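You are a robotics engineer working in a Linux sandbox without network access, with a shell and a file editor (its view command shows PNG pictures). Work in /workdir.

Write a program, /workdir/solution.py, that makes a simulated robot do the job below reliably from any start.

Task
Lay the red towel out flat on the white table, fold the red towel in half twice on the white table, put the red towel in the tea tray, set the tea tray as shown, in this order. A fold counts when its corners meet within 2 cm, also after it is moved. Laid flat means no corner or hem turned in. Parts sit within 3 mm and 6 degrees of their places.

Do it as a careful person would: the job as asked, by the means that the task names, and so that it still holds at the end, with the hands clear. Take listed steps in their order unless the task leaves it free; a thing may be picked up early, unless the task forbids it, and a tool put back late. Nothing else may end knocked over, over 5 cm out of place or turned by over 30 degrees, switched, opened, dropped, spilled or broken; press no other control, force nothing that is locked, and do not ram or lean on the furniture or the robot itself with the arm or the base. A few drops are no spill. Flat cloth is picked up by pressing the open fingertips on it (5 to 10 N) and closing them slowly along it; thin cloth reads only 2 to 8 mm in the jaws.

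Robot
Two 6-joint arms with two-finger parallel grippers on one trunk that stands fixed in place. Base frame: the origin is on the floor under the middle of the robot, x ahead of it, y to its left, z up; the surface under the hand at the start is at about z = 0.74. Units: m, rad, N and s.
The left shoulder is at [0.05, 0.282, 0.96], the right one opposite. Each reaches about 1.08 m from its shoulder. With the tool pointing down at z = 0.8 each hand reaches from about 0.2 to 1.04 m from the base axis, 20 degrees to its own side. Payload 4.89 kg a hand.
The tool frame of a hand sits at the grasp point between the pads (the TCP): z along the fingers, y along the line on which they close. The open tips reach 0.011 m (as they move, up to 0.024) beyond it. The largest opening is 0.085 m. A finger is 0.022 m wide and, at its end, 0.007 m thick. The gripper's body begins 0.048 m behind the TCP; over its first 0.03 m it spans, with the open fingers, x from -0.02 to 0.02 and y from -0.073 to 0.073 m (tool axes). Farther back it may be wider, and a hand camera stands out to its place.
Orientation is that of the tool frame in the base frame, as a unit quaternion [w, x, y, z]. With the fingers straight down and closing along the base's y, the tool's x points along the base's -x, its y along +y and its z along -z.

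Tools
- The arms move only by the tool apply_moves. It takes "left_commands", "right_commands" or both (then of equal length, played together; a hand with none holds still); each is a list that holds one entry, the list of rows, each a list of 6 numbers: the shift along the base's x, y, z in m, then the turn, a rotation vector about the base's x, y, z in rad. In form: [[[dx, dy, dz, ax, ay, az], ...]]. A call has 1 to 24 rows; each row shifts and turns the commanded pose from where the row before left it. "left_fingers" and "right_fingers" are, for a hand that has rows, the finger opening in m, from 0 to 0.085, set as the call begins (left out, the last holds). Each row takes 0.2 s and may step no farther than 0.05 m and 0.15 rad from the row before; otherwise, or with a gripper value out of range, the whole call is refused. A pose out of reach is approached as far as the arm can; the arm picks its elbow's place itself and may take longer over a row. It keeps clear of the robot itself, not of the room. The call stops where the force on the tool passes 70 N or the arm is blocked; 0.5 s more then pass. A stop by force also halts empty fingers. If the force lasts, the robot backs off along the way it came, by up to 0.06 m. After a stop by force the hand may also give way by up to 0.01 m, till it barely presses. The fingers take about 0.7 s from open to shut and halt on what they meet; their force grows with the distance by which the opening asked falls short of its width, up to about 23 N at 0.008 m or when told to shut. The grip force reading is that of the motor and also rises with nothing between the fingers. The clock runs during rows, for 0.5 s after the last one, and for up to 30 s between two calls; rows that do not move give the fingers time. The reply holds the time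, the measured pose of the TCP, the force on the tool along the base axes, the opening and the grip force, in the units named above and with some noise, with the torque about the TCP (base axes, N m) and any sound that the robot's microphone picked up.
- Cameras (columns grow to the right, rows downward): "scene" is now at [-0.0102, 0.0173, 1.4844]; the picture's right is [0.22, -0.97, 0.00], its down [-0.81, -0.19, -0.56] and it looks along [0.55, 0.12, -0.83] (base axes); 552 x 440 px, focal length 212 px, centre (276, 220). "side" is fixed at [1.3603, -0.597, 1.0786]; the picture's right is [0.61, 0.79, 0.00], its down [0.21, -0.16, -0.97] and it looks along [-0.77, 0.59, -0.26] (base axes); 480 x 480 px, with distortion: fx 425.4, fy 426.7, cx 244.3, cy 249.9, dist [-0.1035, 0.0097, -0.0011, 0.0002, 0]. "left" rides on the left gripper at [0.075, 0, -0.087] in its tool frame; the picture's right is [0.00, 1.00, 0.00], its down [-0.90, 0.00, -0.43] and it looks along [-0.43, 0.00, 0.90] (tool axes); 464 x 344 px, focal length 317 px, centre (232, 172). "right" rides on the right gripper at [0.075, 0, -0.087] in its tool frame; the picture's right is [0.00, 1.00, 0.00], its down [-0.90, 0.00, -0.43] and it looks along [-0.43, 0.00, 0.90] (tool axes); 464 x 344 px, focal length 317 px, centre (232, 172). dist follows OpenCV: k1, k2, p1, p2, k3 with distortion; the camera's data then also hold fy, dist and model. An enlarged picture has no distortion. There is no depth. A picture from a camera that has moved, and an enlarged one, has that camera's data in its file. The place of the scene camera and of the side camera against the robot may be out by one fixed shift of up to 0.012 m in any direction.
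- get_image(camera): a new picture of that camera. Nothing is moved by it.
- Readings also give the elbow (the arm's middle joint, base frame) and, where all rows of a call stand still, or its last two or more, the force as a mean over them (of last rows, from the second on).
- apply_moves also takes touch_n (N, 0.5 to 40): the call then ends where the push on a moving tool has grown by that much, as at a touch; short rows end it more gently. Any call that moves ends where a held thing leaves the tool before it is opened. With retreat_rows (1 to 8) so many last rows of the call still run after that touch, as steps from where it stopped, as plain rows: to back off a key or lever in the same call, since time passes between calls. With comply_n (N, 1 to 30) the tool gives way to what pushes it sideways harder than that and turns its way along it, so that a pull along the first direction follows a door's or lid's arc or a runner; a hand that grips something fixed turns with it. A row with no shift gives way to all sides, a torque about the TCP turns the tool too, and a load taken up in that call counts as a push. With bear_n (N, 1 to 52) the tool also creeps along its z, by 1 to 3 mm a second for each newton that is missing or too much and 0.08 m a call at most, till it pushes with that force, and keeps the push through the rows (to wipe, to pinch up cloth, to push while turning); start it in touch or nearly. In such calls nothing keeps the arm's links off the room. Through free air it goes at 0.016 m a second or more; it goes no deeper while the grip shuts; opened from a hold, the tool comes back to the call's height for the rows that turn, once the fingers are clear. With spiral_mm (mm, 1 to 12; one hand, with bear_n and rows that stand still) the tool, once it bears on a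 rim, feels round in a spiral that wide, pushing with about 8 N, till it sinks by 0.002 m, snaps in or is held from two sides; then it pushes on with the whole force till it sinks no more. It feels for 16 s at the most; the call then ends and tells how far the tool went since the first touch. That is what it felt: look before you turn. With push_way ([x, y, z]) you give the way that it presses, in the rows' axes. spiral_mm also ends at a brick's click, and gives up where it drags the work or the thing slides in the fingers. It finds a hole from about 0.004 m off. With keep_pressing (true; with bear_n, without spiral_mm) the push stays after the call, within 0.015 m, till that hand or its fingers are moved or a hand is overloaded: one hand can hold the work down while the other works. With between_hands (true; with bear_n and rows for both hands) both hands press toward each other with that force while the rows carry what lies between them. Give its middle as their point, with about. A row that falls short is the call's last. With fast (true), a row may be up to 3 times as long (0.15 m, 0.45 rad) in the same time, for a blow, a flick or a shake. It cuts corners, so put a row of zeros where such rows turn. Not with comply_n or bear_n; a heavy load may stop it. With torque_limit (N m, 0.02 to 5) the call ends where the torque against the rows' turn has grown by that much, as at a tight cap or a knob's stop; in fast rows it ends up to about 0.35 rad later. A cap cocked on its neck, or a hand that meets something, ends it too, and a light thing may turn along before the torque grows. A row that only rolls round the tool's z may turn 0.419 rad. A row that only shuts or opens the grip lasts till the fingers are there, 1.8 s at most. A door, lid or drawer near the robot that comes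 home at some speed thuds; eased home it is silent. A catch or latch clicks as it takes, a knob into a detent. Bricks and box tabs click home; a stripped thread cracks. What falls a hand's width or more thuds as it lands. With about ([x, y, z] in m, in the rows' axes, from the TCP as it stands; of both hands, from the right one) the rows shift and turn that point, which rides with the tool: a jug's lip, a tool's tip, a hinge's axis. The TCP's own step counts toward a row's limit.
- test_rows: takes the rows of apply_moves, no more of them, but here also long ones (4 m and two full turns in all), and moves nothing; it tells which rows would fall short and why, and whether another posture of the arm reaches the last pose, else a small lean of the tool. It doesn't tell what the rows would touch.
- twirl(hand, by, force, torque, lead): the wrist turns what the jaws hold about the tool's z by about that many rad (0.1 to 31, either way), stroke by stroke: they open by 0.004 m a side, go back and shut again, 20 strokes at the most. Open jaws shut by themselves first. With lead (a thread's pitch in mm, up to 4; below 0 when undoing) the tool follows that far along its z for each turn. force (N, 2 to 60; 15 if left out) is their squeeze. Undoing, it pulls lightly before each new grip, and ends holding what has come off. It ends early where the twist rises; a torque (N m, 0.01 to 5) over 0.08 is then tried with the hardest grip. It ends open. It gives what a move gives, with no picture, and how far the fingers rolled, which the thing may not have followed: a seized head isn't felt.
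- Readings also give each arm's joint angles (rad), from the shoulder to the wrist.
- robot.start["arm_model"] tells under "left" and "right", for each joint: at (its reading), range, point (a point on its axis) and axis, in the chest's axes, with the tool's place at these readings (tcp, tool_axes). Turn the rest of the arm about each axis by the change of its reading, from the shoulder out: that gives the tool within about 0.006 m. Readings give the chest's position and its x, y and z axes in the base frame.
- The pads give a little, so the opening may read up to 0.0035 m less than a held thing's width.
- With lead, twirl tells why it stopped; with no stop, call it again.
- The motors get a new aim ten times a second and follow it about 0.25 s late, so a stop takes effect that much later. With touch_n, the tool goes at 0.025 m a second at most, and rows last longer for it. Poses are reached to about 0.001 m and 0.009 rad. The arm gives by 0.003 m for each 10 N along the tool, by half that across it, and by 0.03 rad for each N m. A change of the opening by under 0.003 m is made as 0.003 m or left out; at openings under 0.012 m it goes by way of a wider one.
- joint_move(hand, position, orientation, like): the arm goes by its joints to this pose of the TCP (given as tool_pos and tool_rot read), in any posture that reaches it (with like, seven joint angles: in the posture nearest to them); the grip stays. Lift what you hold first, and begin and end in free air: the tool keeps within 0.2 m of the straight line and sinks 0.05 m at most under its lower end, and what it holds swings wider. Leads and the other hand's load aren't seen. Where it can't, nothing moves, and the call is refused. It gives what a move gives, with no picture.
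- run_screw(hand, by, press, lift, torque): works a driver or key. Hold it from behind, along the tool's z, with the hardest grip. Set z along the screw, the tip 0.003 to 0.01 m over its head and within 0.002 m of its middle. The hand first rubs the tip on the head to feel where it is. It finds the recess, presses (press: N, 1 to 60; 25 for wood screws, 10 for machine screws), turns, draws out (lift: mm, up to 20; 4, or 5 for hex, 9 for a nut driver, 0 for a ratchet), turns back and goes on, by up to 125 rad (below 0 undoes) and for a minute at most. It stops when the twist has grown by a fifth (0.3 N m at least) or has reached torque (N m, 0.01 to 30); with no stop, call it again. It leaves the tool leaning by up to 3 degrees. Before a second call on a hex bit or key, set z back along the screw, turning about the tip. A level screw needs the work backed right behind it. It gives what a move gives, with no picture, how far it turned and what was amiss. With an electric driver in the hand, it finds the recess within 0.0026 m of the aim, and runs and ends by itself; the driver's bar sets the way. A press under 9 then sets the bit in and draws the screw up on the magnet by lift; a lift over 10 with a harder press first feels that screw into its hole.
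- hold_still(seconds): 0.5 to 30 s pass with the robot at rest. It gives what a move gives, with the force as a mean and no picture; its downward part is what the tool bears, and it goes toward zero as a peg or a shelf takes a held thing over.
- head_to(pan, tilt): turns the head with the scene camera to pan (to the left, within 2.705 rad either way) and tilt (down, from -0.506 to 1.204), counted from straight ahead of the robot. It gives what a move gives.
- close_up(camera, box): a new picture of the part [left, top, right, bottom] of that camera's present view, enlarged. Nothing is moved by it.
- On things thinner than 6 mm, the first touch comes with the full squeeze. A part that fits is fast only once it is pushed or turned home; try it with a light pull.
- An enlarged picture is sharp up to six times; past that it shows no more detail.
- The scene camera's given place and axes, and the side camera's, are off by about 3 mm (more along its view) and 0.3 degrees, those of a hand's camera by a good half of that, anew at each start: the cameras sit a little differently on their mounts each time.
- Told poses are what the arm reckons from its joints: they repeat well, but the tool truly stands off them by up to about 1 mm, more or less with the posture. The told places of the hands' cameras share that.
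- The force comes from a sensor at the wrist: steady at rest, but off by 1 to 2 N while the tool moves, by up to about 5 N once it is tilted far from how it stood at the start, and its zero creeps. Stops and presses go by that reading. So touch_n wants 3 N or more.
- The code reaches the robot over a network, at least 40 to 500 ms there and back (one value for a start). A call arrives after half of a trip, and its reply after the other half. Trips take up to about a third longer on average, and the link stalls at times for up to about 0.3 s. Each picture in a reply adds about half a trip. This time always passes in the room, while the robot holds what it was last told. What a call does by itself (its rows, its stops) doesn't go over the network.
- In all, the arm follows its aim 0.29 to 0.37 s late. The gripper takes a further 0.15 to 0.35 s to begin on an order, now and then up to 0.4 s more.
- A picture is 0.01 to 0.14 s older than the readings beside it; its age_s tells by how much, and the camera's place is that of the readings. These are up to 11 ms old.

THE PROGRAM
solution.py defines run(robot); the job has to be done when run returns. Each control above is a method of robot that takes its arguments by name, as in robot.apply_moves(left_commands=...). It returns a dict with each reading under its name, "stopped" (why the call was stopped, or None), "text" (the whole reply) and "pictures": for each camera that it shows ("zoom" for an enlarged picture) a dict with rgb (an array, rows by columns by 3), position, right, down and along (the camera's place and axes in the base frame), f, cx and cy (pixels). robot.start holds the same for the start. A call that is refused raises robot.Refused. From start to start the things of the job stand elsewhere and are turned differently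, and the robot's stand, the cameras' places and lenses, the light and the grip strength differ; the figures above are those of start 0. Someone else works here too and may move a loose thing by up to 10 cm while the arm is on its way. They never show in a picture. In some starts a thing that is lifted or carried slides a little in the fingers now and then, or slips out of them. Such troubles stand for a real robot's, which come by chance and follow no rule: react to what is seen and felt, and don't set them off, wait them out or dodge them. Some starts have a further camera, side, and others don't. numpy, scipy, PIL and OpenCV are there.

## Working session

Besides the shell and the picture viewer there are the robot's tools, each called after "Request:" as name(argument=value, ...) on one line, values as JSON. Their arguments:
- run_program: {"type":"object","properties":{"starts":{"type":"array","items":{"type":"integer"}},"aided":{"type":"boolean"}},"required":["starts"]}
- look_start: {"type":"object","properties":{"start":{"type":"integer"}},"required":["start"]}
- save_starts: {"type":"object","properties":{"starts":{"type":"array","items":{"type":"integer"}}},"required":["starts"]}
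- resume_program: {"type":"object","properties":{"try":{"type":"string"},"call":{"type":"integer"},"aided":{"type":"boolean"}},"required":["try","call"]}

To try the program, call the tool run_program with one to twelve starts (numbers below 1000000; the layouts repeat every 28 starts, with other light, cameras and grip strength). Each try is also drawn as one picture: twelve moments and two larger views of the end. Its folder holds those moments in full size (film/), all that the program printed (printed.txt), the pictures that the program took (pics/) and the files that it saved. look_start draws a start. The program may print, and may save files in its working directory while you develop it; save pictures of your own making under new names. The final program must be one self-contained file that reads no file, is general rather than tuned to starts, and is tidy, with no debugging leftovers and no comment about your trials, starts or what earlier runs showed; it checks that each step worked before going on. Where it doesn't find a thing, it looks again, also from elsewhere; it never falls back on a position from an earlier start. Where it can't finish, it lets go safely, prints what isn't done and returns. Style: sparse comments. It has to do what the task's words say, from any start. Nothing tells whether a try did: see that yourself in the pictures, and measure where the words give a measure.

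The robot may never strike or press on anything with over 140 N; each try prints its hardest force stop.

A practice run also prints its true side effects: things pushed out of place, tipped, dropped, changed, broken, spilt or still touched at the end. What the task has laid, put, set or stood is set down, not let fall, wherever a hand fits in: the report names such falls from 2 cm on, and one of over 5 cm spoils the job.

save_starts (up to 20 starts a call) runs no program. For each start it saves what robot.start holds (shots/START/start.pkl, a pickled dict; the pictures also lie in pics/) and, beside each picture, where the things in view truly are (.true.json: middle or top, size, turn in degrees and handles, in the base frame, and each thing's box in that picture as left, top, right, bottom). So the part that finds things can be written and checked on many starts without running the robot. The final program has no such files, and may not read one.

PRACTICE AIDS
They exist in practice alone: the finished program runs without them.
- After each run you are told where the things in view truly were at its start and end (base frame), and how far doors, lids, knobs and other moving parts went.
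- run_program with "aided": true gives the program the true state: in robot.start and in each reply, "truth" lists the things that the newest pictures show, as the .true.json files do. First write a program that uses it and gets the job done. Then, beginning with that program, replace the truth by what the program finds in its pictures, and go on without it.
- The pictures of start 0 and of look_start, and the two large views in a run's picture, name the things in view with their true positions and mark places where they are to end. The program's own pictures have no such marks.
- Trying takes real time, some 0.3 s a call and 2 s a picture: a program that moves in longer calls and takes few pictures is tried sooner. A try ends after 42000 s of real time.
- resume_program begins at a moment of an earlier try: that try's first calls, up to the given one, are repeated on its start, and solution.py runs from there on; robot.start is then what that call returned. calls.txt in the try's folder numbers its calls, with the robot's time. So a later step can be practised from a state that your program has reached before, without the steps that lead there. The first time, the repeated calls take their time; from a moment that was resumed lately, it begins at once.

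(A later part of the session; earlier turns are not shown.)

```bash
cd /workdir && cat src/a_base.py src/b_arms.py
```

```text
"""Lay the red towel flat, fold it twice, put it in the tea tray and set the tray."""
from collections import namedtuple
from contextlib import suppress
from itertools import permutations

import cv2
import numpy as np
from scipy import ndimage, signal
from scipy.spatial.transform import Rotation

HANDS = ("left", "right")
SIDE = {"left": 1, "right": -1}
TABLE_Z = 0.74
CLOTH_Z = TABLE_Z + 0.002
OPEN = 0.085
TIP = 0.024  # shut fingertips beyond the TCP
DOWN = np.diag([-1.0, 1.0, -1.0])
X, Y = np.eye(2)


class Trouble(Exception):
    """A step did not work."""


def turn(x=0.0, y=0.0, z=0.0):
    return Rotation.from_rotvec([x, y, z]).as_matrix()


def unit(v):
    return np.asarray(v, float) / max(np.linalg.norm(v), 1e-9)


def heading(angle):
    return np.array([np.cos(angle), np.sin(angle)])


def bearing(v):
    return float(np.arctan2(v[1], v[0]))


def left_of(v):
    return np.array([-v[1], v[0]])


def wrap(angle):
    return (angle + np.pi) % (2 * np.pi) - np.pi


def dist(a, b):
    return float(np.linalg.norm(np.subtract(a, b)))


def disc(radius):
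    r = int(round(radius))
    return (np.hypot(*np.mgrid[-r:r + 1, -r:r + 1]) <= r + 0.3).astype(np.uint8)


class View:
    """A hand-camera picture with its geometry."""

    def __init__(self, picture, opening=OPEN):
        self.rgb = self.balanced(np.asarray(picture["rgb"], np.float32))
        self.origin = np.asarray(picture["position"], float)
        self.axes = np.array([picture["right"], picture["down"], picture["along"]], float)
        self.f = picture["f"]
        self.centre = np.array([picture["cx"], picture["cy"]]) - 0.5
        rows, cols = np.indices(self.rgb.shape[:2])
        below, beside = (rows - self.centre[1]) / self.f, abs(cols - self.centre[0]) / self.f
        above_fingers = below < 0.05 + 8 * opening ** 2
        self.clear = (above_fingers | (beside < 4 * opening - 0.025)).astype(np.float32)

    @staticmethod
    def balanced(rgb):
        """The picture with the colour cast of the table taken out."""
        px = rgb.reshape(-1, 3)
        px = px[(px.max(1) > 90) & (px.max(1) < 252)]
        tint = 1 - px.min(1) / px.max(1)
        grey = px[tint < np.clip(np.percentile(tint, 10) + 0.07, 0.22, 0.36)] if len(px) else px
        if len(grey) < 500:
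            return rgb
        cast = np.median(grey / grey.mean(1, keepdims=True), axis=0)
        clipped = np.clip((rgb.min(2, keepdims=True) - 235) / 20, 0, 1)
        return (rgb / (cast + (1 - cast) * clipped)).astype(np.float32)

    def project(self, points):
        d = (np.asarray(points, float) - self.origin) @ self.axes.T
        return self.centre + self.f * d[..., :2] / np.maximum(d[..., 2:], 1e-3)

    def sample(self, image, points):
        uv = self.project(points).astype(np.float32)
        flat = uv.reshape(-1, uv.shape[-2], 2)
        got = cv2.remap(image, flat[..., 0], flat[..., 1], cv2.INTER_LINEAR)
        return got.reshape(uv.shape[:-1] + image.shape[2:])

    def sees(self, points):
        return self.sample(self.clear, points) > 0.99


class Grid:
    """Square cells on a level plane; rows run along x and columns along y."""

    def __init__(self, low, high, step):
        self.low, self.step = np.asarray(low, float), step
        self.x = np.arange(low[0], high[0], step)
        self.y = np.arange(low[1], high[1], step)

    def points(self, z):
        x, y = np.meshgrid(self.x, self.y, indexing="ij")
        return np.stack([x, y, np.full_like(x, z)], -1)

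    def place(self, cells):
        return self.low + self.step * np.asarray(cells, float)

    def at(self, image, xy):
        cells = np.moveaxis((np.asarray(xy) - self.low) / self.step, -1, 0)
        return ndimage.map_coordinates(image.astype(np.float32), cells, order=1)


# ---------------------------------------------------------------- arms

def pose(xy, z, yaw=0.0, lean=(0.0, 0.0)):
    """Place of the shut fingertips, the way the camera faces, and the way the fingertips lean."""
    return np.array([xy[0], xy[1], z, yaw, lean[0], lean[1]], float)


def shifted(p, xy=(0.0, 0.0), z=0.0):
    return p + pose(xy, z)


def rotation(p):
    return turn(x=p[5], y=-p[4]) @ turn(z=p[3]) @ DOWN


def tcp(p):
    return p[:3] - TIP * rotation(p)[:, 2]


def arm_span(hand, p):
    """How far the arm's two long links stretch for a pose, and their bearing."""
    along = rotation(p)[:, 2]
    wrist = tcp(p) - 0.242 * along - [0.06, 0.42 * SIDE[hand], 0.96]
    pan = bearing(wrist) + SIDE[hand] * np.arcsin(min(1, 0.134 / np.linalg.norm(wrist[:2])))
    joint = wrist - 0.1 * unit(np.cross(along, [-np.sin(pan), np.cos(pan), 0]))
    return np.hypot(joint[:2] @ heading(pan), joint[2]), pan


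def in_reach(hand, p):
    return arm_span(hand, p)[0] < 0.803


def can_roll(hand, p):
    return abs(arm_span(hand, p)[1] - p[3]) < 2.9


def eased(hand, p, away=None):
    """The pose, leaned outward as far as the arm needs to reach it."""
    if away is None:
        away = unit([p[0], max(0.0, p[1] - 0.42 * SIDE[hand])])
    options = [p + pose((0, 0), 0, lean=more * away) for more in np.arange(0, 1.3 - p[4], 0.03)]
    return next((q for q in options if in_reach(hand, q)),
                min(options, key=lambda q: arm_span(hand, q)[0]))


def viewpoint(hand, at, height, yaw=0.0, least=-0.25):
    """A pose whose camera, at a height over the table, looks as steeply down on a place as reach allows."""
    for lean in np.arange(least, 0.8, 0.05):
        back = height * np.tan(0.25 + lean) - 0.111 * np.sin(lean) - 0.075 * np.cos(lean)
        p = pose(at - back * heading(yaw), TABLE_Z + height - 0.111 * np.cos(lean) + 0.075 * np.sin(lean),
                 yaw, lean * heading(yaw))
        if in_reach(hand, p):
            break
    return p


class Arms:
    def __init__(self, robot):
        self.robot = robot
        self.now = dict(robot.start)

    def call(self, tool, **args):
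        try:
            reply = getattr(self.robot, tool)(**args)
        except self.robot.Refused as refusal:
            raise Trouble(f"{tool} was refused: {refusal}") from refusal
        self.now.update(reply)
        return reply

    def width(self, hand):
        return self.now[hand + "_grip_width"]

    def force(self, hand):
        return np.array(self.now[hand + "_contact_force"])

    def pose(self, hand):
        w, x, y, z = self.now[hand + "_tool_rot"]
        axes = Rotation.from_quat([x, y, z, w]).as_matrix()
        tips = np.array(self.now[hand + "_tool_pos"]) + TIP * axes[:, 2]
        lean = unit(axes[:2, 2]) * np.arctan2(np.linalg.norm(axes[:2, 2]), -axes[2, 2])
        yaw = bearing((turn(x=lean[1], y=-lean[0]).T @ axes @ DOWN)[:, 0])
        joints = self.now[hand + "_joint angles"]
        rolled = SIDE[hand] * (joints[-1] - joints[0])
        return pose(tips, tips[2], rolled + wrap(yaw - rolled), lean)

    def look(self, hand):
        return View(self.call("get_image", camera=hand)["pictures"][hand], self.width(hand))

    def rows(self, paths, speed):
        """Rows that take the hands through their poses in step, and the poses at which they end."""
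        trails = {hand: [self.pose(hand)] for hand in paths}
        for k in range(max(len(path) for path in paths.values())):
            legs = {hand: (trails[hand][-1], eased(hand, path[min(k, len(path) - 1)]))
                    for hand, path in paths.items()}
            count = 1
            for a, b in legs.values():
                way, swing = dist(a[:3], b[:3]), dist(a[3:], b[3:])
                count = max(count, way / (0.2 * speed), (way + TIP * swing) / 0.049, swing / 0.135)
            for hand, (a, b) in legs.items():
                trails[hand] += list(np.linspace(a, b, int(np.ceil(count)) + 1)[1:])
        rows = {}
        for hand, trail in trails.items():
            turns = Rotation.from_matrix([rotation(p) for p in trail])
            steps = np.diff([tcp(p) for p in trail], axis=0)
            rows[hand] = np.hstack([steps, (turns[1:] * turns[:-1].inv()).as_rotvec()]).tolist()
        return rows, {hand: trail[-1] for hand, trail in trails.items()}

    def play(self, rows, fingers=None, **options):
        """Run rows; tells why they were stopped, if they were."""
        for first in range(0, max(map(len, rows.values())), 24):
            args = {hand + "_commands": [part[first:first + 24]] for hand, part in rows.items()}
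            if fingers is not None:
                args.update({hand + "_fingers": float(fingers) for hand in rows})
            reply = self.call("apply_moves", **args, **options)
            if reply["stopped"] or "out of reach" in reply["text"]:
                break
        return reply["stopped"]

    def move(self, paths, speed=0.25, fingers=None, rest=0):
        paths = {hand: np.atleast_2d(path) for hand, path in paths.items()}
        for _ in range(2):
            rows, ends = self.rows(paths, speed)
            stopped = self.play({hand: part + [[0.0] * 6] * rest for hand, part in rows.items()}, fingers)
            if not (stopped and "in row 1 " in stopped and "left the tool" in stopped):
                break
        if stopped:
            raise Trouble(stopped)
        for hand, end in ends.items():
            if dist(self.pose(hand)[:3], end[:3]) > 0.025:
                raise Trouble(f"the {hand} hand fell short")

    def feel(self, hand, goal, newtons, speed=0.05):
        """Creep toward a pose; tells whether something resisted on the way."""
        rows, _ = self.rows({hand: [goal]}, speed)
        stopped = self.play(rows, touch_n=newtons)
        if stopped and "left the tool" in stopped:
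            raise Trouble(stopped)
        return bool(stopped)

    def grip(self, hands, opening, rows=4, **options):
        self.play({hand: [[0.0] * 6] * rows for hand in hands}, opening, **options)

    def shift(self, hands, xy=(0.0, 0.0), z=0.0, **options):
        self.move({hand: shifted(self.pose(hand), xy, z) for hand in hands}, **options)

    def travel(self, goals, height, **options):
        """Go to poses by way of a safe height."""
        paths = {}
        for hand, goal in goals.items():
            here = self.pose(hand)
            paths[hand] = [shifted(p, z=max(0.0, height - p[2])) for p in (here, goal)] + [goal]
        self.move(paths, **options)
```

```bash
cd /workdir && cat src/c_outline.py src/d_towel.py
```

```text
# ---------------------------------------------------------------- seeing the towel

LONG, SHORT = 0.455, 0.312
TOP = Grid((0.2, -0.5), (1.3, 0.5), 0.001)
# side: 1 or -1 as the long hem runs to the right or to the left of the way inward, 0 where that is not known
Corner = namedtuple("Corner", "at inward angle side", defaults=[0])


def redness(view):
    r, g, b = np.moveaxis(cv2.GaussianBlur(view.rgb, (0, 0), 0.6), 2, 0)
    return (r - g - 1.5 * abs(g - b)) / (r + 25) * (r > 45)


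def closed(mask):
    return cv2.morphologyEx(mask.astype(np.uint8), cv2.MORPH_CLOSE, disc(8)) > 0


def largest(mask):
    labels, count = ndimage.label(mask)
    if not count:
        return mask
    return ndimage.binary_fill_holes(labels == np.bincount(labels[mask]).argmax())


def sides(frame):
    return np.linalg.norm(frame - np.roll(frame, -1, 0), axis=1)


def bisector(frame, k):
    """The way into a frame from one of its corners."""
    return unit(unit(frame[k - 1] - frame[k]) + unit(frame[(k + 1) % 4] - frame[k]))


def hem_way(corner, side):
    return heading(bearing(corner.inward) - side * np.pi / 4)


class Shape:
    """A patch of the table's grid."""

    def __init__(self, mask, name):
        self.mask = largest(mask)
        self.area = self.mask.sum() * TOP.step ** 2
        if self.area < 0.003:
            raise Trouble(f"the {name} is not in sight")
        contours, _ = cv2.findContours(self.mask.astype(np.uint8), cv2.RETR_EXTERNAL,
                                       cv2.CHAIN_APPROX_NONE)
        self.cells = contours[0][:, 0, ::-1]
        self.rim = TOP.place(self.cells)
        self.middle = TOP.place(np.argwhere(self.mask).mean(0))

    def frame(self):
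        """The corners of the straight-sided figure that fits the rim, from near right anticlockwise."""
        box = cv2.boxPoints(cv2.minAreaRect(self.rim.astype(np.float32))).astype(float)
        box = np.array(sorted(box, key=lambda p: bearing(p - box.mean(0))))
        lines = []
        for a, b in zip(box, np.roll(box, -1, 0)):
            way = unit(b - a)
            along, off = (self.rim - a) @ way / dist(a, b), (self.rim - a) @ left_of(way)
            side = self.rim[(abs(along - 0.5) < 0.42) & (off < 0.035)]
            if len(side) < 20:
                return box
            line = cv2.fitLine(side.astype(np.float32) * 500, cv2.DIST_HUBER, 0, 0.01, 0.001).ravel()
            lines.append((left_of(line[:2]), left_of(line[:2]) @ line[2:] / 500))
        return np.array([np.linalg.solve([m, n], [p, q])
                         for (m, p), (n, q) in zip(lines[-1:] + lines, lines)], float)

    def dents(self, frame, skip=0.0):
        """For each corner of the frame, how far the cloth falls short of the frame's sides around it."""
        gap = cv2.distanceTransform((~self.mask).astype(np.uint8), cv2.DIST_L2, 5) * TOP.step
        return np.array([max(TOP.at(gap, np.linspace(at + skip * unit(to - at), (at + to) / 2, 80)).max()
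                             for to in (frame[k - 1], frame[k - 3])) for k, at in enumerate(frame)])


class Outline(Shape):
    """The towel's shape on the table, each cell taken from the nearest view that sees it."""

    def __init__(self, views, z=CLOTH_Z):
        self.views = list(views)
        points = TOP.points(z)
        self.red = np.zeros(points.shape[:2], np.float32)
        hems = np.zeros_like(self.red)
        nearest = np.full(self.red.shape, np.inf)
        for view in self.views:
            image = np.maximum(redness(view), 0)
            thin = cv2.morphologyEx(image, cv2.MORPH_TOPHAT, disc(3))
            away = np.linalg.norm(points - view.origin, axis=2)
            used = view.sees(points) & (away < nearest)
            self.red[used], hems[used] = view.sample(image, points)[used], view.sample(thin, points)[used]
            nearest[used] = away[used]
        self.seen = np.isfinite(nearest)
        solid = largest(closed(cv2.morphologyEx((self.red > 0.24).astype(np.uint8), cv2.MORPH_OPEN, disc(2))))
        near = cv2.dilate(solid.astype(np.uint8), disc(12)) > 0
        # The outer stripes are as white as the table; only a thin red hem bounds them.
        super().__init__(closed(near & ((self.red > 0.24) | (hems > 0.045))), "towel")

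    def corners(self, radius=35, widest=2.3):
        """Points of the rim with little cloth around them."""
        kernel = disc(radius).astype(np.float32)
        share = cv2.filter2D(self.mask.astype(np.float32), -1, kernel / kernel.sum())
        angles = 2 * np.pi * share[tuple(self.cells.T)]
        offsets = np.argwhere(kernel) - radius
        found = []
        for k in np.argsort(angles):
            if angles[k] > widest:
                break
            if all(dist(self.rim[k], other.at) > 0.04 for other in found):
                around = tuple(np.clip(self.cells[k] + offsets, 0, np.array(self.mask.shape) - 1).T)
                if self.seen[around].mean() > 0.8:
                    found.append(Corner(self.rim[k], unit(offsets[self.mask[around]].mean(0)), angles[k]))
        return found

    def contrast(self, points, way):
        """How strongly the colour changes around points, going the given way."""
        inner = cv2.erode(self.mask.astype(np.uint8), disc(4))
        slope = sum(part * ndimage.gaussian_filter(self.red, 1.5, order=order)
                    for part, order in zip(way, ((1, 0), (0, 1))))
        return TOP.at(cv2.blur((inner * slope) ** 2, (41, 41)), points)

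    def along_stripes(self, points, way):
        """The share of points where the stripes run the given way."""
        ahead, aside = self.contrast(points, way), self.contrast(points, left_of(way))
        return float(np.mean((aside > 3.5 * ahead) & (TOP.at(self.mask, points) > 0.5)))

    def with_side(self, corner):
        """The corner with its long hem, along which the stripes run."""
        spot = [corner.at + 0.035 * corner.inward]
        return corner._replace(side=min((1, -1), key=lambda side: self.contrast(spot, hem_way(corner, side))[0]))


# ---------------------------------------------------------------- handling the towel

Pinch = namedtuple("Pinch", "opening inset")
SHALLOW = Pinch(0.042, 0.037)
DEEP = Pinch(0.048, 0.062)  # since a sharply bent tip keeps its crease
TRAILING = SHORT - 0.04  # cloth that hangs from a held hem
NEAR, FAR = 0.68, 0.99  # the free stretch of the table along x, from the tea set to the end of reach
ROUNDS, PATIENCE = 40, 10  # in all, and of turning the towel over before it is opened out anew
STRAIGHT, BRUSHED = 0.008, 0.013  # most that a flat hem strays from its line, and a tip that was brushed out
PARKED = pose((0.6, 0.27), 1.09)
HELD, BUNCH = 0.0014, 0.0036  # least opening with cloth in the jaws, and with several layers of it
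# Height of the hand and its distance from the free end, as shares of the trailing length.
DRAPE = [(1.07, 0.0), (1.0, 0.0), (0.9, 0.2), (0.7, 0.48), (0.5, 0.69), (0.3, 0.85), (0.15, 0.93), (0.0, 1.0)]


def drape(end, way, length, drag):
    """Poses that lower hanging cloth so that its free end is trailed and never pushed."""
    return [shifted(end, -way * (length * (1 - out) + drag * up), length * up) for up, out in DRAPE]


def within_left_reach(corner):
    return dist(corner.at + 0.035 * corner.inward, (0.06, 0.42)) < 1.0


def table_edge(view):
    """The y of the table's right edge."""
    grid = Grid((0.66, -0.5), (0.95, 0.0), 0.002)
    points = grid.points(TABLE_Z)
    rgb = view.sample(view.rgb, points)
    white = (rgb.max(2) - rgb.min(2) < 0.12 * rgb.max(2)) & (rgb.min(2) > 60) & view.sees(points)
    white = ndimage.binary_opening(white, np.ones((5, 3)))
    rows = white.any(1)
    if rows.mean() < 0.3:
        raise Trouble("the table is not in sight")
    return float(np.percentile(grid.y[white[rows].argmax(1)], 25))


class Towel:
    def __init__(self, arms):
        self.arms = arms
        self.edge = None  # y of the table's right edge
        self.mid = None  # y of the middle of the spread towel
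        self.shunned = []  # places by which opening out was begun in vain
        self.bunched = False  # whether it was last begun by several layers
        self.creased = False  # whether a tip had to be brushed out

    def park_left(self):
        if dist(self.arms.pose("left")[:3], PARKED[:3]) > 0.02:
            self.arms.travel({"left": PARKED}, 0.9, fingers=OPEN)

    def is_free(self, at):
        """Whether a hand can come down there without meeting the tea set or missing the table."""
        return NEAR - 0.015 - 0.06 * (at[1] < self.edge + 0.3) < at[0] < 1.1 and 0 < at[1] - self.edge < 0.54

    def survey(self):
        """The towel's outline, with further looks from elsewhere while it is not on the free stretch."""
        views = []
        for x, aside, lean in ((0.65, 0.0, 0.2), (0.4, -0.08, -0.15), (0.8, 0.12, 0.2)):
            y = aside + (-0.06 if self.mid is None else self.mid)
            self.arms.travel({"left": PARKED, "right": pose((x, y), 1.14, lean=(lean, 0))},
                             0.95, fingers=OPEN, rest=1)
            views.append(self.arms.look("right"))
            try:
                if self.mid is None:
                    self.edge = table_edge(views[-1])
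                    self.mid = self.edge + LONG / 2 + 0.022
                shape = Outline(views)
            except Trouble as trouble:
                print("Looking again:", trouble)
                continue
            if shape.area > 0.07 * LONG * SHORT and (len(views) > 1 or shape.middle[0] > NEAR + 0.04):
                return shape
        raise Trouble("the towel is not in sight")

    def inspect(self, shape):
        """A sharper outline, each hand looking down on its own side."""
        spots = {}
        for hand in HANDS:
            y = self.mid + SIDE[hand] * 0.165
            spots[hand] = pose((min(shape.middle[0] - 0.02, 0.82), y), 1.02, -SIDE[hand] * np.pi / 2,
                               (0.2, SIDE[hand] * 0.1))
        self.arms.travel(spots, 0.9, fingers=OPEN, rest=1)
        return Outline(shape.views + [self.arms.look(hand) for hand in HANDS])

    def touch_pose(self, hand, at, facing):
        """A pose with both fingertips level on the cloth, closing across the way it faces."""
        # The left wrist has to lean away from the leaflet that stands beside the table's free stretch.
        least = min(0.4, 3.5 * (at[1] - self.mid - 0.155) + 1.8 * max(0.0, at[0] - 0.9)) if hand == "left" else -1.0
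        liked = np.array([0.0, max(0.0, least + 0.1)])
        options = []
        for swerve in (0, -0.2, 0.2, -0.45, 0.45, -0.8, 0.8):
            for flip in (0, -np.pi, np.pi, -2 * np.pi, 2 * np.pi):
                yaw = bearing(facing) + swerve + flip
                for lean in np.arange(-0.5, 0.51, 0.05):
                    p = pose(at, CLOTH_Z, yaw, lean * heading(yaw))
                    if p[5] > least:
                        options.append((dist(p[4:], liked) + 1.5 * abs(swerve) + 0.4 * abs(np.sin(flip / 2)), p))
        options = [p for _, p in sorted(options, key=lambda option: option[0]) if can_roll(hand, p)]
        if not options or not self.is_free(at):
            raise Trouble("there is no room for the hand at a corner")
        return next((p for p in options if in_reach(hand, p)), eased(hand, options[0]))

    def pinch(self, spots, opening, newtons):
        """Pinch up the cloth at each spot; tells which hands hold some."""
        arms = self.arms
        short_by = 0.013 * (opening / OPEN) ** 2
        arms.move({hand: [shifted(p, z=0.04), shifted(p, z=0.003 - short_by)]
                   for hand, p in spots.items()}, speed=0.12, fingers=opening)
        arms.grip(spots, opening, 4, bear_n=newtons)
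        arms.grip(spots, 0.0, 4, bear_n=newtons)
        arms.play({hand: [[0, 0, 0.012, 0, 0, 0]] * 2 for hand in spots})
        return [hand for hand in spots if arms.width(hand) > HELD + 0.0004]

    def take(self, corners, shape, pinch=SHALLOW):
        """Take a corner in each of the given hands."""
        corners = dict(corners)
        opening, inset = pinch

        def spots():
            return {hand: self.touch_pose(hand, c.at + inset * heading(bearing(c.inward) + 0.22 * c.side),
                                          hem_way(c, c.side)) for hand, c in corners.items()}

        for _ in range(3):
            self.arms.travel({hand: shifted(p, z=0.12) for hand, p in spots().items()},
                             0.88, fingers=OPEN, rest=1)
            for hand, expected in corners.items():
                close = Outline(shape.views + [self.arms.look(hand)])
                near = [c._replace(side=expected.side) for c in close.corners(widest=3.0)
                        if dist(c.at, expected.at) < 0.05]
                if not near:
                    raise Trouble("a corner is not where it was")
                corners[hand] = min(near, key=lambda c: c.angle + 20 * dist(c.at, expected.at))
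            for hand in self.pinch(spots(), opening, 8):
                del corners[hand]
            if not corners:
                return
            self.arms.grip(corners, opening, 2)
            opening, inset = opening + 0.006, inset + 0.004
        raise Trouble("a corner could not be pinched")

    def holding(self, hands):
        if any(self.arms.width(hand) < HELD for hand in hands):
            raise Trouble("the towel slipped out of the fingers")

    def carry(self, paths, speed=0.15, **options):
        self.arms.move(paths, speed, **options)
        self.holding(paths)

    def stretch(self, x, z, yaws, most):
        """Lift the towel in both hands and draw it taut; tells the gap between the hands."""
        arms = self.arms
        gap = min(dist(arms.pose("left")[:3], arms.pose("right")[:3]), most) - 0.015
        left = self.mid + 0.2
        self.carry({"left": pose((x, left), z, yaws["left"], (0, 0.15)),
                    "right": pose((x, left - gap), z, yaws["right"])}, rest=2)
        taut = arms.feel("right", shifted(arms.pose("right"), (gap - most) * Y), 3.0)
        self.holding(HANDS)
        return dist(*(arms.pose(hand)[:2] for hand in HANDS)) - 0.006 * taut

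    def trail(self, end, z, leans, way, drag):
        """Draw the held hem taut and trail the towel onto the table, the hem's middle ending at a place."""
        yaws = {hand: -SIDE[hand] * np.pi / 2 for hand in HANDS}
        gap = self.stretch(np.clip(end[0] - way * (TRAILING + drag), NEAR + 0.06, 0.88), CLOTH_Z + SHORT + 0.01,
                           yaws, LONG - 0.03)
        paths = {hand: drape(pose(end + SIDE[hand] * gap / 2 * Y, z, yaws[hand], lean), way * X, TRAILING, drag)
                 for hand, lean in zip(HANDS, leans)}
        self.carry({hand: path[0] for hand, path in paths.items()}, rest=3)
        self.carry(paths, 0.13)

    def lay_away(self, corners, shape):
        """Take a hem and carry it away, so that the opposite hem lands near and straight."""
        self.take(corners, shape)
        self.trail((FAR, self.mid + 0.012), CLOTH_Z + 0.008, ((0.5, 0.4), (0.35, 0)), 1, FAR - NEAR + 0.015 - TRAILING)
        self.arms.grip(HANDS, 0.03, 3)
        self.arms.shift(HANDS, 0.02 * X, 0.07)

    def lay_toward(self, corners, shape):
        """Take the straight near hem, trail the towel out beyond it and wipe the pinches flat."""
        arms, opening = self.arms, SHALLOW.opening
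        pull, back = opening / 2 + 0.015, 0.016
        self.take(corners, shape)
        self.trail((NEAR + 0.03 + pull - back, self.mid), CLOTH_Z + 0.017, ((0, 0.25), (0, 0)), -1, 0.08)
        arms.shift(HANDS, back * X, -0.014, speed=0.05)
        for part in (0.0, 0.6, 1.0):
            arms.grip(HANDS, part * opening, 3, bear_n=6)
        arms.play({hand: [[-pull / 4, 0.001 * SIDE[hand], 0, 0, 0, 0]] * 4 for hand in HANDS}, bear_n=4)
        arms.shift(HANDS, z=0.07)

    def left_view(self):
        self.arms.travel({"left": pose((0.77, self.mid + 0.14), 1.07, -np.pi / 2, (0.1, 0.08))},
                         0.9, fingers=OPEN, rest=1)
        return Outline([self.arms.look("left")])

    def best_hem(self, shape, corners, liked, least=0.45):
        """Two corners with a long hem lying on top between them; of two hems the near (1) or the far (-1)."""
        best, best_rank = None, -np.inf
        for left, right in permutations(corners, 2):
            length, way = dist(left.at, right.at), unit(left.at - right.at)
            if not 0.34 < length < LONG + 0.03 or way[1] < 0.5 or not within_left_reach(left):
                continue
            line = np.linspace(right.at, left.at, 21)[3:-2]
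            for side in (1, -1):
                inward = -side * left_of(way)
                bare = np.mean(TOP.at(shape.mask, line - 0.04 * inward) < 0.5)
                score = min(shape.along_stripes(line + 0.035 * inward, way), bare + 0.45)
                score -= sum(0.25 * max(0.0, c.angle - 1.7) for c in (left, right)) + 1.5 * max(0, 0.43 - length)
                if score > least and score + 0.25 * side * liked > best_rank:
                    best_rank = score + 0.25 * side * liked
                    best = {"left": left._replace(side=side), "right": right._replace(side=-side)}
        return best

    def free_corners(self, shape, widest):
        return [c for c in shape.corners(widest=widest) if self.is_free(c.at + 0.035 * c.inward)]

    def far_tips(self, shape):
        """Corners that the left hand can take without meeting the right one."""
        held = self.arms.pose("right")[:2]
        return [c for c in self.free_corners(shape, 2.7) if within_left_reach(c) and c.at[1] > held[1] + 0.15
                and dist(c.at + DEEP.inset * c.inward, held) > 0.17]

    def hang_out(self, end, length, yaw):
        """Let the towel hang from the right hand; tells the path that trails it toward the table's edge."""
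        path = drape(pose(end, CLOTH_Z + 0.01, yaw), unit((-0.2, -1)), length, 0.12)
        self.park_left()
        self.carry({"right": [shifted(self.arms.pose("right"), z=0.2), path[0]]}, 0.22, rest=3)
        return path

    def draw_out(self):
        """Trail the towel out, turned so that its lowest tip lands beyond the pleats; tells how it lies."""
        yaw = np.pi / 2
        for by in (0.8, 1.2, 0.0):
            path = self.hang_out((0.7, self.mid - 0.45), 0.5, yaw)
            self.carry({"right": path[:5]}, 0.18)
            shape = self.left_view()
            behind = shape.rim - path[4][:2]
            tip = max(behind[behind[:, 1] > 0], key=np.linalg.norm, default=Y)
            if np.linalg.norm(tip) > 0.32:
                break
            yaw = np.clip(yaw - by * np.sign(tip @ left_of(path[0] - path[4])), -1.5, 2.7)
        for lower in path[5:7]:
            if not self.far_tips(shape):
                self.carry({"right": lower}, 0.18)
                shape = self.left_view()
        return shape

    def lay_diagonal(self, way, twist):
        """Draw two opposite corners apart and lay them down, the two loose ones trailing."""
        most = np.hypot(LONG, SHORT) - SHALLOW.inset - DEEP.inset
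        yaws = {"left": -np.pi / 2, "right": np.pi / 2 + twist}
        gap = self.stretch(0.82 - 0.06 * way, CLOTH_Z + 0.28, yaws, most)
        end = np.array([0.85 + 0.12 * way, self.mid + 0.185])
        ends = {"left": pose(end, CLOTH_Z + 0.01, yaws["left"], (0.3, 0.35) if way > 0 else (0, 0.2)),
                "right": pose(end - gap * Y, CLOTH_Z + 0.02, yaws["right"])}
        self.carry({hand: drape(p, way * X, 0.24, 0.035) for hand, p in ends.items()})
        self.arms.grip(["left"], 0.05, 3)
        return end, gap > LONG - 0.04

    def open_out(self, shape):
        """From a heap: take a corner, then the one opposite, till a long hem lies bare."""
        arms = self.arms
        tips = self.free_corners(shape, 3.0)
        if not tips:
            return self.fetch(shape)
        first = shape.with_side(min(tips, key=lambda c: c.angle - 6 * dist(c.at, shape.middle)
                                    + 12 * max(0, c.at[0] - 0.95, c.at[1] - 0.15, self.mid - 0.23 - c.at[1])
                                    + 3 * sum(dist(c.at, at) < 0.07 for at in self.shunned)))
        self.shunned.append(first.at)
        self.park_left()
        self.take({"right": first}, shape)
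        self.bunched = arms.width("right") > BUNCH and not self.bunched
        twist = -first.side * np.pi / 4
        tips, wrong, way = [], None, -1
        for least in () if self.bunched else (0.2, 0.2, -0.3):
            if not tips:
                shape = self.draw_out()
                self.shunned.clear()
                tips = self.far_tips(shape)
            if not tips:
                break
            held = arms.pose("right")[:2]
            self.take({"left": max(tips, key=lambda c: dist(c.at, held) - 0.04 * c.angle
                                   - 0.1 * (wrong is not None and dist(c.at, wrong) < 0.08))}, shape, DEEP)
            laid, opposite = self.lay_diagonal(way, twist)
            wrong, way = (None, -way) if opposite else (laid, -1)
            shape = self.left_view()
            in_hand = Corner(arms.pose("right")[:2] - 0.03 * Y, Y, 0.0)
            loose = [c for c in self.free_corners(shape, 2.6)
                     if dist(c.at, in_hand.at) > 0.12 and not (opposite and dist(c.at, laid) < 0.1)]
            hem = self.best_hem(shape, loose + [in_hand], -1, least if opposite else 0.45)
            if hem:
                if hem["right"].at is in_hand.at:
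                    del hem["right"]
                else:
                    arms.grip(["right"], 0.05, 3)
                return self.lay_away(hem, shape)
            tips = self.far_tips(shape)
        self.shunned.append(np.array([0.73, self.edge + 0.04]))
        self.carry({"right": self.hang_out(self.shunned[-1], 0.33, np.pi / 2)}, 0.18)
        arms.grip(["right"], 0.05, 3)

    def fetch(self, shape):
        """Bring the towel back to the free stretch, held anywhere."""
        arms = self.arms
        depth = cv2.distanceTransform(shape.mask.astype(np.uint8), cv2.DIST_L2, 5)
        depth *= (TOP.y > self.edge + 0.02) & ((TOP.y < self.edge + 0.25) | (TOP.x[:, None] > NEAR))
        if not depth.any():
            raise Trouble("the towel is out of reach")
        spot = eased("right", pose(TOP.place(np.unravel_index(depth.argmax(), depth.shape)), CLOTH_Z))
        arms.travel({"right": shifted(spot, z=0.1)}, 0.9, fingers=0.06)
        arms.feel("right", shifted(spot, z=-0.01), 6)
        for opening in (0.06, 0.0):
            arms.grip(["right"], opening, 4, bear_n=8)
        self.carry({"right": [shifted(spot, z=0.4), pose((0.8, self.mid - 0.05), CLOTH_Z + 0.4)]})
        self.let_go()

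    def is_flat(self, shape, slack=BRUSHED):
        frame = shape.frame()
        lack = np.tile([SHORT, LONG], 2) - sides(frame)
        return lack[0::2].max() < 0.011 and lack[1::2].max() < 0.015 and shape.dents(frame).max() < slack

    def near_hem_is_straight(self, shape, slack):
        frame = shape.frame()
        return shape.dents(frame)[[0, 3]].max() < slack and sides(frame)[3] > LONG - 0.018

    def hooked(self, shape, among):
        """The corners where just the tip is turned in."""
        frame = shape.frame()
        return [k for k in among if STRAIGHT <= shape.dents(frame)[k] < 0.026
                and shape.dents(frame, 0.045)[k] < STRAIGHT and self.is_free(frame[k] + 0.04 * bisector(frame, k))]

    def brush(self, shape, k):
        """Hold the towel down with one hand and sweep the other's fingertips out over a corner."""
        arms, frame = self.arms, shape.frame()
        holder, wiper = HANDS if k < 2 else HANDS[::-1]
        inward, inset = bisector(frame, k), 2 * shape.dents(frame)[k] + 0.024
        end = eased(wiper, pose(frame[k], CLOTH_Z + 0.006, -SIDE[wiper] * np.pi / 2,
                                (0.5 * (k == 2), 0.4 * (wiper == "left"))))
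        spots = {holder: pose(frame[k] + 0.33 * unit(frame.mean(0) - frame[k] + 0.2 * inward),
                              CLOTH_Z + 0.006, -SIDE[holder] * np.pi / 2),
                 wiper: shifted(end, inset * inward)}
        arms.travel({hand: shifted(p, z=0.03) for hand, p in spots.items()}, 0.86, fingers=0.0)
        arms.move(spots, 0.08)
        arms.grip(HANDS, 0.0, 6, bear_n=5)
        arms.play({wiper: [[0, 0, 0.0045, 0, 0, 0]] + [[*(-inward * inset / 8), 0, 0, 0, 0]] * 8})
        arms.shift(HANDS, z=0.07)
        self.creased = True

    def let_go(self):
        """Bring whatever cloth is held down to the table and open the hands."""
        arms = self.arms
        hands = [hand for hand in HANDS if HELD < arms.width(hand) < 0.016]
        if not hands:
            return
        for hand in set(HANDS) - set(hands):
            arms.travel({hand: pose((0.6, 0.27 * SIDE[hand]), 1.09)}, 0.95, fingers=OPEN)
        gap = min(dist(*(arms.pose(hand)[:2] for hand in HANDS)), 0.4) if len(hands) == 2 else 0.0
        paths = {}
        for hand in hands:
            here = arms.pose(hand)
            end = pose((NEAR + 0.06, self.mid + SIDE[hand] * gap / 2), CLOTH_Z + 0.015, here[3],
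                       (0, 0.25 * (hand == "left")))
            paths[hand] = [shifted(here, z=max(0.03, 1.0 - here[2]))] + drape(end, -X, 0.2, 0.0)
        arms.move(paths, 0.18)
        arms.grip(hands, 0.05, 3)

    def lay_flat(self):
        """Turn the towel over by its near hem till that hem lands straight, then lay it out by that hem."""
        patience, laid, hooks, before = PATIENCE, None, [], 1.0
        for _ in range(ROUNDS):
            try:
                self.let_go()
                shape = self.survey()
                covered, slack = shape.area / (LONG * SHORT), BRUSHED if hooks else STRAIGHT
                if covered > 0.75:
                    shape = self.inspect(shape)
                    if laid == "toward" and self.is_flat(shape, slack):
                        return shape
                trailed = {"away": (0, 3), "toward": range(4)}.get(laid, ())
                hooks = self.hooked(shape, trailed) if covered > 0.75 and not hooks else []
                for k in hooks:
                    self.brush(shape, k)
                if hooks:
                    continue
                hopeful = patience > 0 and covered > min(0.66, before + 0.08)
                hem = hopeful and self.best_hem(shape, self.free_corners(shape, 2.6), 1)
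                patience, before = (patience - 1, covered) if hem else (PATIENCE, 0.0)
                ready = laid == "away" and covered > 0.75 and self.near_hem_is_straight(shape, slack)
                laid = "toward" if hem and ready and hem["left"].side > 0 else "away"
                if not hem:
                    self.open_out(shape)
                elif laid == "toward":
                    self.lay_toward(hem, shape)
                else:
                    self.lay_away(hem, shape)
            except Trouble as trouble:
                print("Trying again:", trouble)
                patience, laid = patience - 2, None
        raise Trouble("the towel does not lie flat")
```

```bash
cd /workdir && cat src/e_fold.py src/g_run.py
```

```text
# ---------------------------------------------------------------- folding

JUT = 0.022  # how far the folded towel is pushed over the table's edge
CREASE = 0.042  # opening for pinching up the first crease
HEMWARD = 0.025  # the strip's end is held nearer to its loose hems, which sag more than its crease


def ends(frame):
    """The middles of a frame's right and left sides."""
    return (frame[0] + frame[1]) / 2, (frame[2] + frame[3]) / 2


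class Folder(Towel):
    def close_view(self, at, height=0.44):
        """The outline of the folded towel, from straight above."""
        self.arms.travel({"left": PARKED, "right": viewpoint("right", at, height)}, 0.9, fingers=OPEN, rest=1)
        return Outline([self.arms.look("right")], CLOTH_Z + 0.002)

    def look_again(self):
        self.let_go()
        shape = self.survey()
        return self.inspect(shape) if shape.area > 0.4 * LONG * SHORT else self.close_view(shape.middle)

    def fold_lengthwise(self, shape):
        """Pinch up both ends of the long middle line, and lay the two halves down as one."""
        arms = self.arms
        right, left = ends(shape.frame())
        half = dist(left, right) / 2 - 0.022

        def bar(middle, z, angle=np.pi / 2, tilt=0.0):
            return {hand: pose(middle + SIDE[hand] * half * heading(angle), z, angle - np.pi * (hand == "right"),
                               (tilt, 0.35 * (hand == "left"))) for hand in HANDS}

        def carry(steps, **options):
            self.carry({hand: [step[hand] for step in steps] for hand in HANDS}, 0.12, **options)

        spots = bar((left + right) / 2, CLOTH_Z, bearing(left - right))
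        arms.travel({hand: shifted(p, z=0.1) for hand, p in spots.items()}, 0.88, fingers=CREASE)
        empty = dict(spots)
        for newtons in (8, 10, 10):
            if empty:
                for hand in self.pinch(empty, CREASE, newtons):
                    del empty[hand]
        if empty:
            raise Trouble("the crease could not be pinched")
        length = (SHORT - CREASE) / 2
        end = np.array([NEAR + 0.045 + CREASE / 2, self.mid])
        path = drape(pose(end, CLOTH_Z + 0.013), -X, length, 0.06)
        top = CLOTH_Z + length + 0.03
        carry([{hand: shifted(p, z=top - CLOTH_Z) for hand, p in spots.items()}, bar(path[0][:2], top, tilt=0.3)], rest=4)
        carry([bar(p[:2], p[2], tilt=tilt) for p, tilt in zip(path, np.linspace(0.3, 0.5, len(path)))])
        arms.grip(HANDS, 0.02, 3)
        arms.shift(HANDS, -0.035 * X, 0.05, speed=0.1)
        return self.inspect(self.close_view(end + 0.5 * length * X))

    def push(self, start, by):
        """Press on the folded towel with open fingers and move it along the table."""
        arms = self.arms
        arms.travel({"left": PARKED, "right": shifted(start, z=0.02)}, 0.86, fingers=OPEN)
        arms.feel("right", shifted(start, z=-0.012), 3)
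        arms.grip(["right"], OPEN, 3, bear_n=4)
        count = int(np.linalg.norm(by) / 0.008) + 1
        arms.play({"right": [[*(by / count), 0, 0, 0, 0]] * count}, bear_n=4)
        arms.shift(["right"], z=0.08)

    def slide_out(self, shape, length):
        """Slide the towel till its right end juts over the table's edge."""
        for slack in (0.004, 0.004, 0.007, 0.01, 0.013):
            right, left = ends(shape.frame())
            by = (self.edge - JUT + length - left[1]) * Y
            if abs(by[1]) < slack:
                return shape
            spot = pose((right[0], self.edge + 0.035 - min(by[1], 0.0)), CLOTH_Z - 0.008, np.pi / 2)
            self.push(spot, by)
            shape = self.close_view(shape.middle + by)
        raise Trouble("the towel does not slide to the table's edge")

    def back_off(self):
        """Let go of the jutting end and bring the hand up."""
        here = self.arms.pose("right")
        self.arms.grip(["right"], 0.05, 3)
        self.arms.move({"right": [shifted(here, -0.06 * Y), pose(here[:2] - 0.1 * Y, 0.9, 0.0, (0, 0.8))]})

    def take_end(self, shape, length, aside=0.0):
        """Take the right end by its faces; tells where the fingertips are, and the place across from them."""
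        arms = self.arms
        for _ in range(3):
            shape = self.slide_out(shape, length)
            right, left = ends(shape.frame() + aside * X)
            way = unit(left - right)
            at = right + way * (self.edge - 0.003 - right[1]) / way[1]
            yaw = bearing(way) - np.pi / 2
            jaws = pose(at, TABLE_Z + 0.003, yaw, 1.4 * way)
            arms.move({"right": [pose(at - 0.1 * way, 0.9, yaw, 0.8 * way), shifted(jaws, -0.08 * way)]}, fingers=0.07)
            arms.move({"right": jaws}, 0.08)
            arms.grip(["right"], 0.0, 5)
            if arms.width("right") > HELD:
                return at, left
            self.back_off()
            shape = self.close_view(shape.middle)
        raise Trouble("the towel's end could not be taken")

    def left_end(self, near):
        """The middle of the strip's left end and the way it points, as the left hand sees them."""
        self.arms.move({"left": viewpoint("left", near, 0.3, -0.8)}, rest=1)
        mask = Outline([self.arms.look("left")], CLOTH_Z + 0.002).mask
        frame = Shape(mask & (TOP.y > TOP.y[mask.any(0)].max() - 0.11), "towel").frame()
        return ends(frame)[1], unit(left_of(frame[2] - frame[3]) + ends(frame)[1] - ends(frame)[0])

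    def fold_crosswise(self, shape):
        """Take the strip's right end, draw the strip to the edge and lay that end on the other."""
        arms = self.arms
        length = dist(*ends(shape.frame()))
        at, end = self.take_end(shape, length, HEMWARD)
        clamped, way = length - dist(at, end), unit(end - at)
        end = end - way * (end[1] - self.edge - length / 2 - 0.035)

        def over(back, up, lean):
            return pose(end - back * way, CLOTH_Z + up, bearing(way) - np.pi / 2, lean * way)

        free, half, last = length - clamped, length / 2, clamped + 0.009
        self.carry({"right": [over(free, 0.02, 1.35), over(free - 0.04, 0.07, 0.9), over(free - 0.12, 0.14, 0.4)]}, 0.1)
        end, way = self.left_end(end)
        end = end + HEMWARD * X
        self.park_left()
        self.carry({"right": [over(half, half - clamped - 0.01, -0.1), over(0.15, 0.12, -0.6),
                              over(last + 0.04, 0.06, -0.8), over(last, 0.035, -0.8)]}, 0.1)
        self.carry({"right": over(last, 0.012, -0.8)}, 0.06)
        arms.grip(["right"], 0.022, 3)
        arms.shift(["right"], 0.05 * way, 0.055, speed=0.08)
        return self.close_view(end - way * half / 2)

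    def hang(self, shape):
        """Take the folded towel by its fold and lift it till it hangs; tells where it lay along x."""
        x = self.take_end(shape, LONG / 2)[0][0]
        self.carry({"right": [pose((x, self.edge + out), TABLE_Z + up, 0.0, (0, lean)) for out, up, lean in
                              ((0.0, 0.03, 1.3), (0.03, 0.1, 1.0), (0.09, 0.17, 0.5), (0.14, 0.26, 0.0))]}, 0.12)
        return x

    def settle(self, shape):
        """Let tucked corners fall out by hanging the folded towel, and lay it back."""
        x = self.hang(shape)
        path = drape(pose((x, self.edge - 0.003), CLOTH_Z + 0.003), -Y, LONG / 2 - JUT, 0.1)
        self.carry({"right": shifted(path[0], z=0.025)}, rest=4)
        self.carry({"right": [p + pose((0, 0), 0, lean=tilt * Y)
                              for p, tilt in zip(path, np.linspace(0.0, 1.4, len(path)))]}, 0.1)
        self.back_off()
        return self.close_view(np.array([x, self.edge + LONG / 4 - JUT]))

    def put_in(self, shape, middle, angle, floor):
        """Lay the folded towel in the tray, whose long way is at an angle."""
        arms = self.arms
        self.hang(shape)
        length, way = LONG / 2 - JUT, heading(angle)
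        top = floor + length + 0.05
        path = drape(pose(middle + (LONG / 4 - JUT) * way, floor + 0.014, angle + np.pi / 2), way, length, 0.07)
        self.carry({"right": shifted(path[0], z=top - path[0][2])}, 0.15, rest=4)
        self.carry({"right": [p + pose((0, 0), 0, lean=-tilt * way)
                              for p, tilt in zip(path, np.linspace(0.0, 0.7, len(path)))]}, 0.1)
        arms.grip(["right"], 0.022, 3)
        arms.shift(["right"], 0.05 * way, 0.055, speed=0.08)

    def is_folded(self, shape, length, slack=0.016):
        """Whether the layers lie so truly on each other that the outline has the size of one."""
        frame = shape.frame()
        more = sides(frame)
        more = np.roll(more, int(more[0] > more[1])) - np.tile((SHORT / 2, length), 2)
        return -0.02 < more.min() and more.max() < slack and shape.dents(frame).max() < slack

    def fold_again(self, shape):
        """The second fold, shaken out where corners may be tucked in."""
        shape = self.fold_crosswise(shape)
        for doubtful in (self.creased, False):
            if (doubtful or not self.is_folded(shape, LONG / 2)) and self.is_folded(shape, LONG / 2, 0.05):
                shape = self.settle(shape)
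        return shape


# ---------------------------------------------------------------- the job

STEPS = ["lay the towel flat", "fold it once", "fold it again", "put it in the tray", "set the tray"]


def stow_towel(towel, tea, done):
    """Flatten, fold and put in the towel. A step that fails is tried again if the one before still holds."""

    def put_in(shape):
        tea.take_stock()
        bay, way = tea.on_tray(TOWEL_BAY), wrap(2 * tea.angle) / 2
        towel.put_in(towel.close_view(shape.middle), bay + 0.008 * heading(way), way, TRAY_FLOOR + 0.002)
        return towel.close_view(bay)

    actions = [None, towel.fold_lengthwise, towel.fold_again, put_in]
    results = [towel.is_flat,
               lambda shape: towel.is_folded(shape, LONG, 0.011),
               lambda shape: towel.is_folded(shape, LONG / 2) and shape.middle[0] > NEAR,
               lambda shape: towel.is_folded(shape, LONG / 2) and tea.contains(shape.rim)]
    for _ in range(20):
        if not done:
            shape = towel.lay_flat()
            done.append(STEPS[0])
        step = len(done)
        try:
            shape = actions[step](shape)
        except Trouble as trouble:
            print("Looking again:", trouble)
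            shape = None
            with suppress(Trouble):
                shape = towel.look_again()
        if shape and results[step](shape):
            done.append(STEPS[step])
        elif not (shape and results[step - 1](shape)):
            print("Starting over, as this failed:", STEPS[step])
            done.clear()
        if len(done) == len(results):
            return
    raise Trouble("the towel does not stay folded")


def run(robot):
    arms, done = Arms(robot), []
    towel = Folder(arms)
    try:
        towel.survey()
        tea = TeaSet(arms, towel.edge)
        stow_towel(towel, tea, done)
        tea.set_tray()
        done.append(STEPS[-1])
    except Trouble as trouble:
        print("Stopped:", trouble)
        with suppress(Trouble):
            towel.let_go()
        with suppress(Trouble):
            arms.move({hand: shifted(arms.pose(hand), z=max(0.0, 1.0 - arms.pose(hand)[2])) for hand in HANDS},
                      fingers=OPEN)
    print("Not done: " + ", ".join(STEPS[len(done):]) if len(done) < len(STEPS) else "Done.")
```

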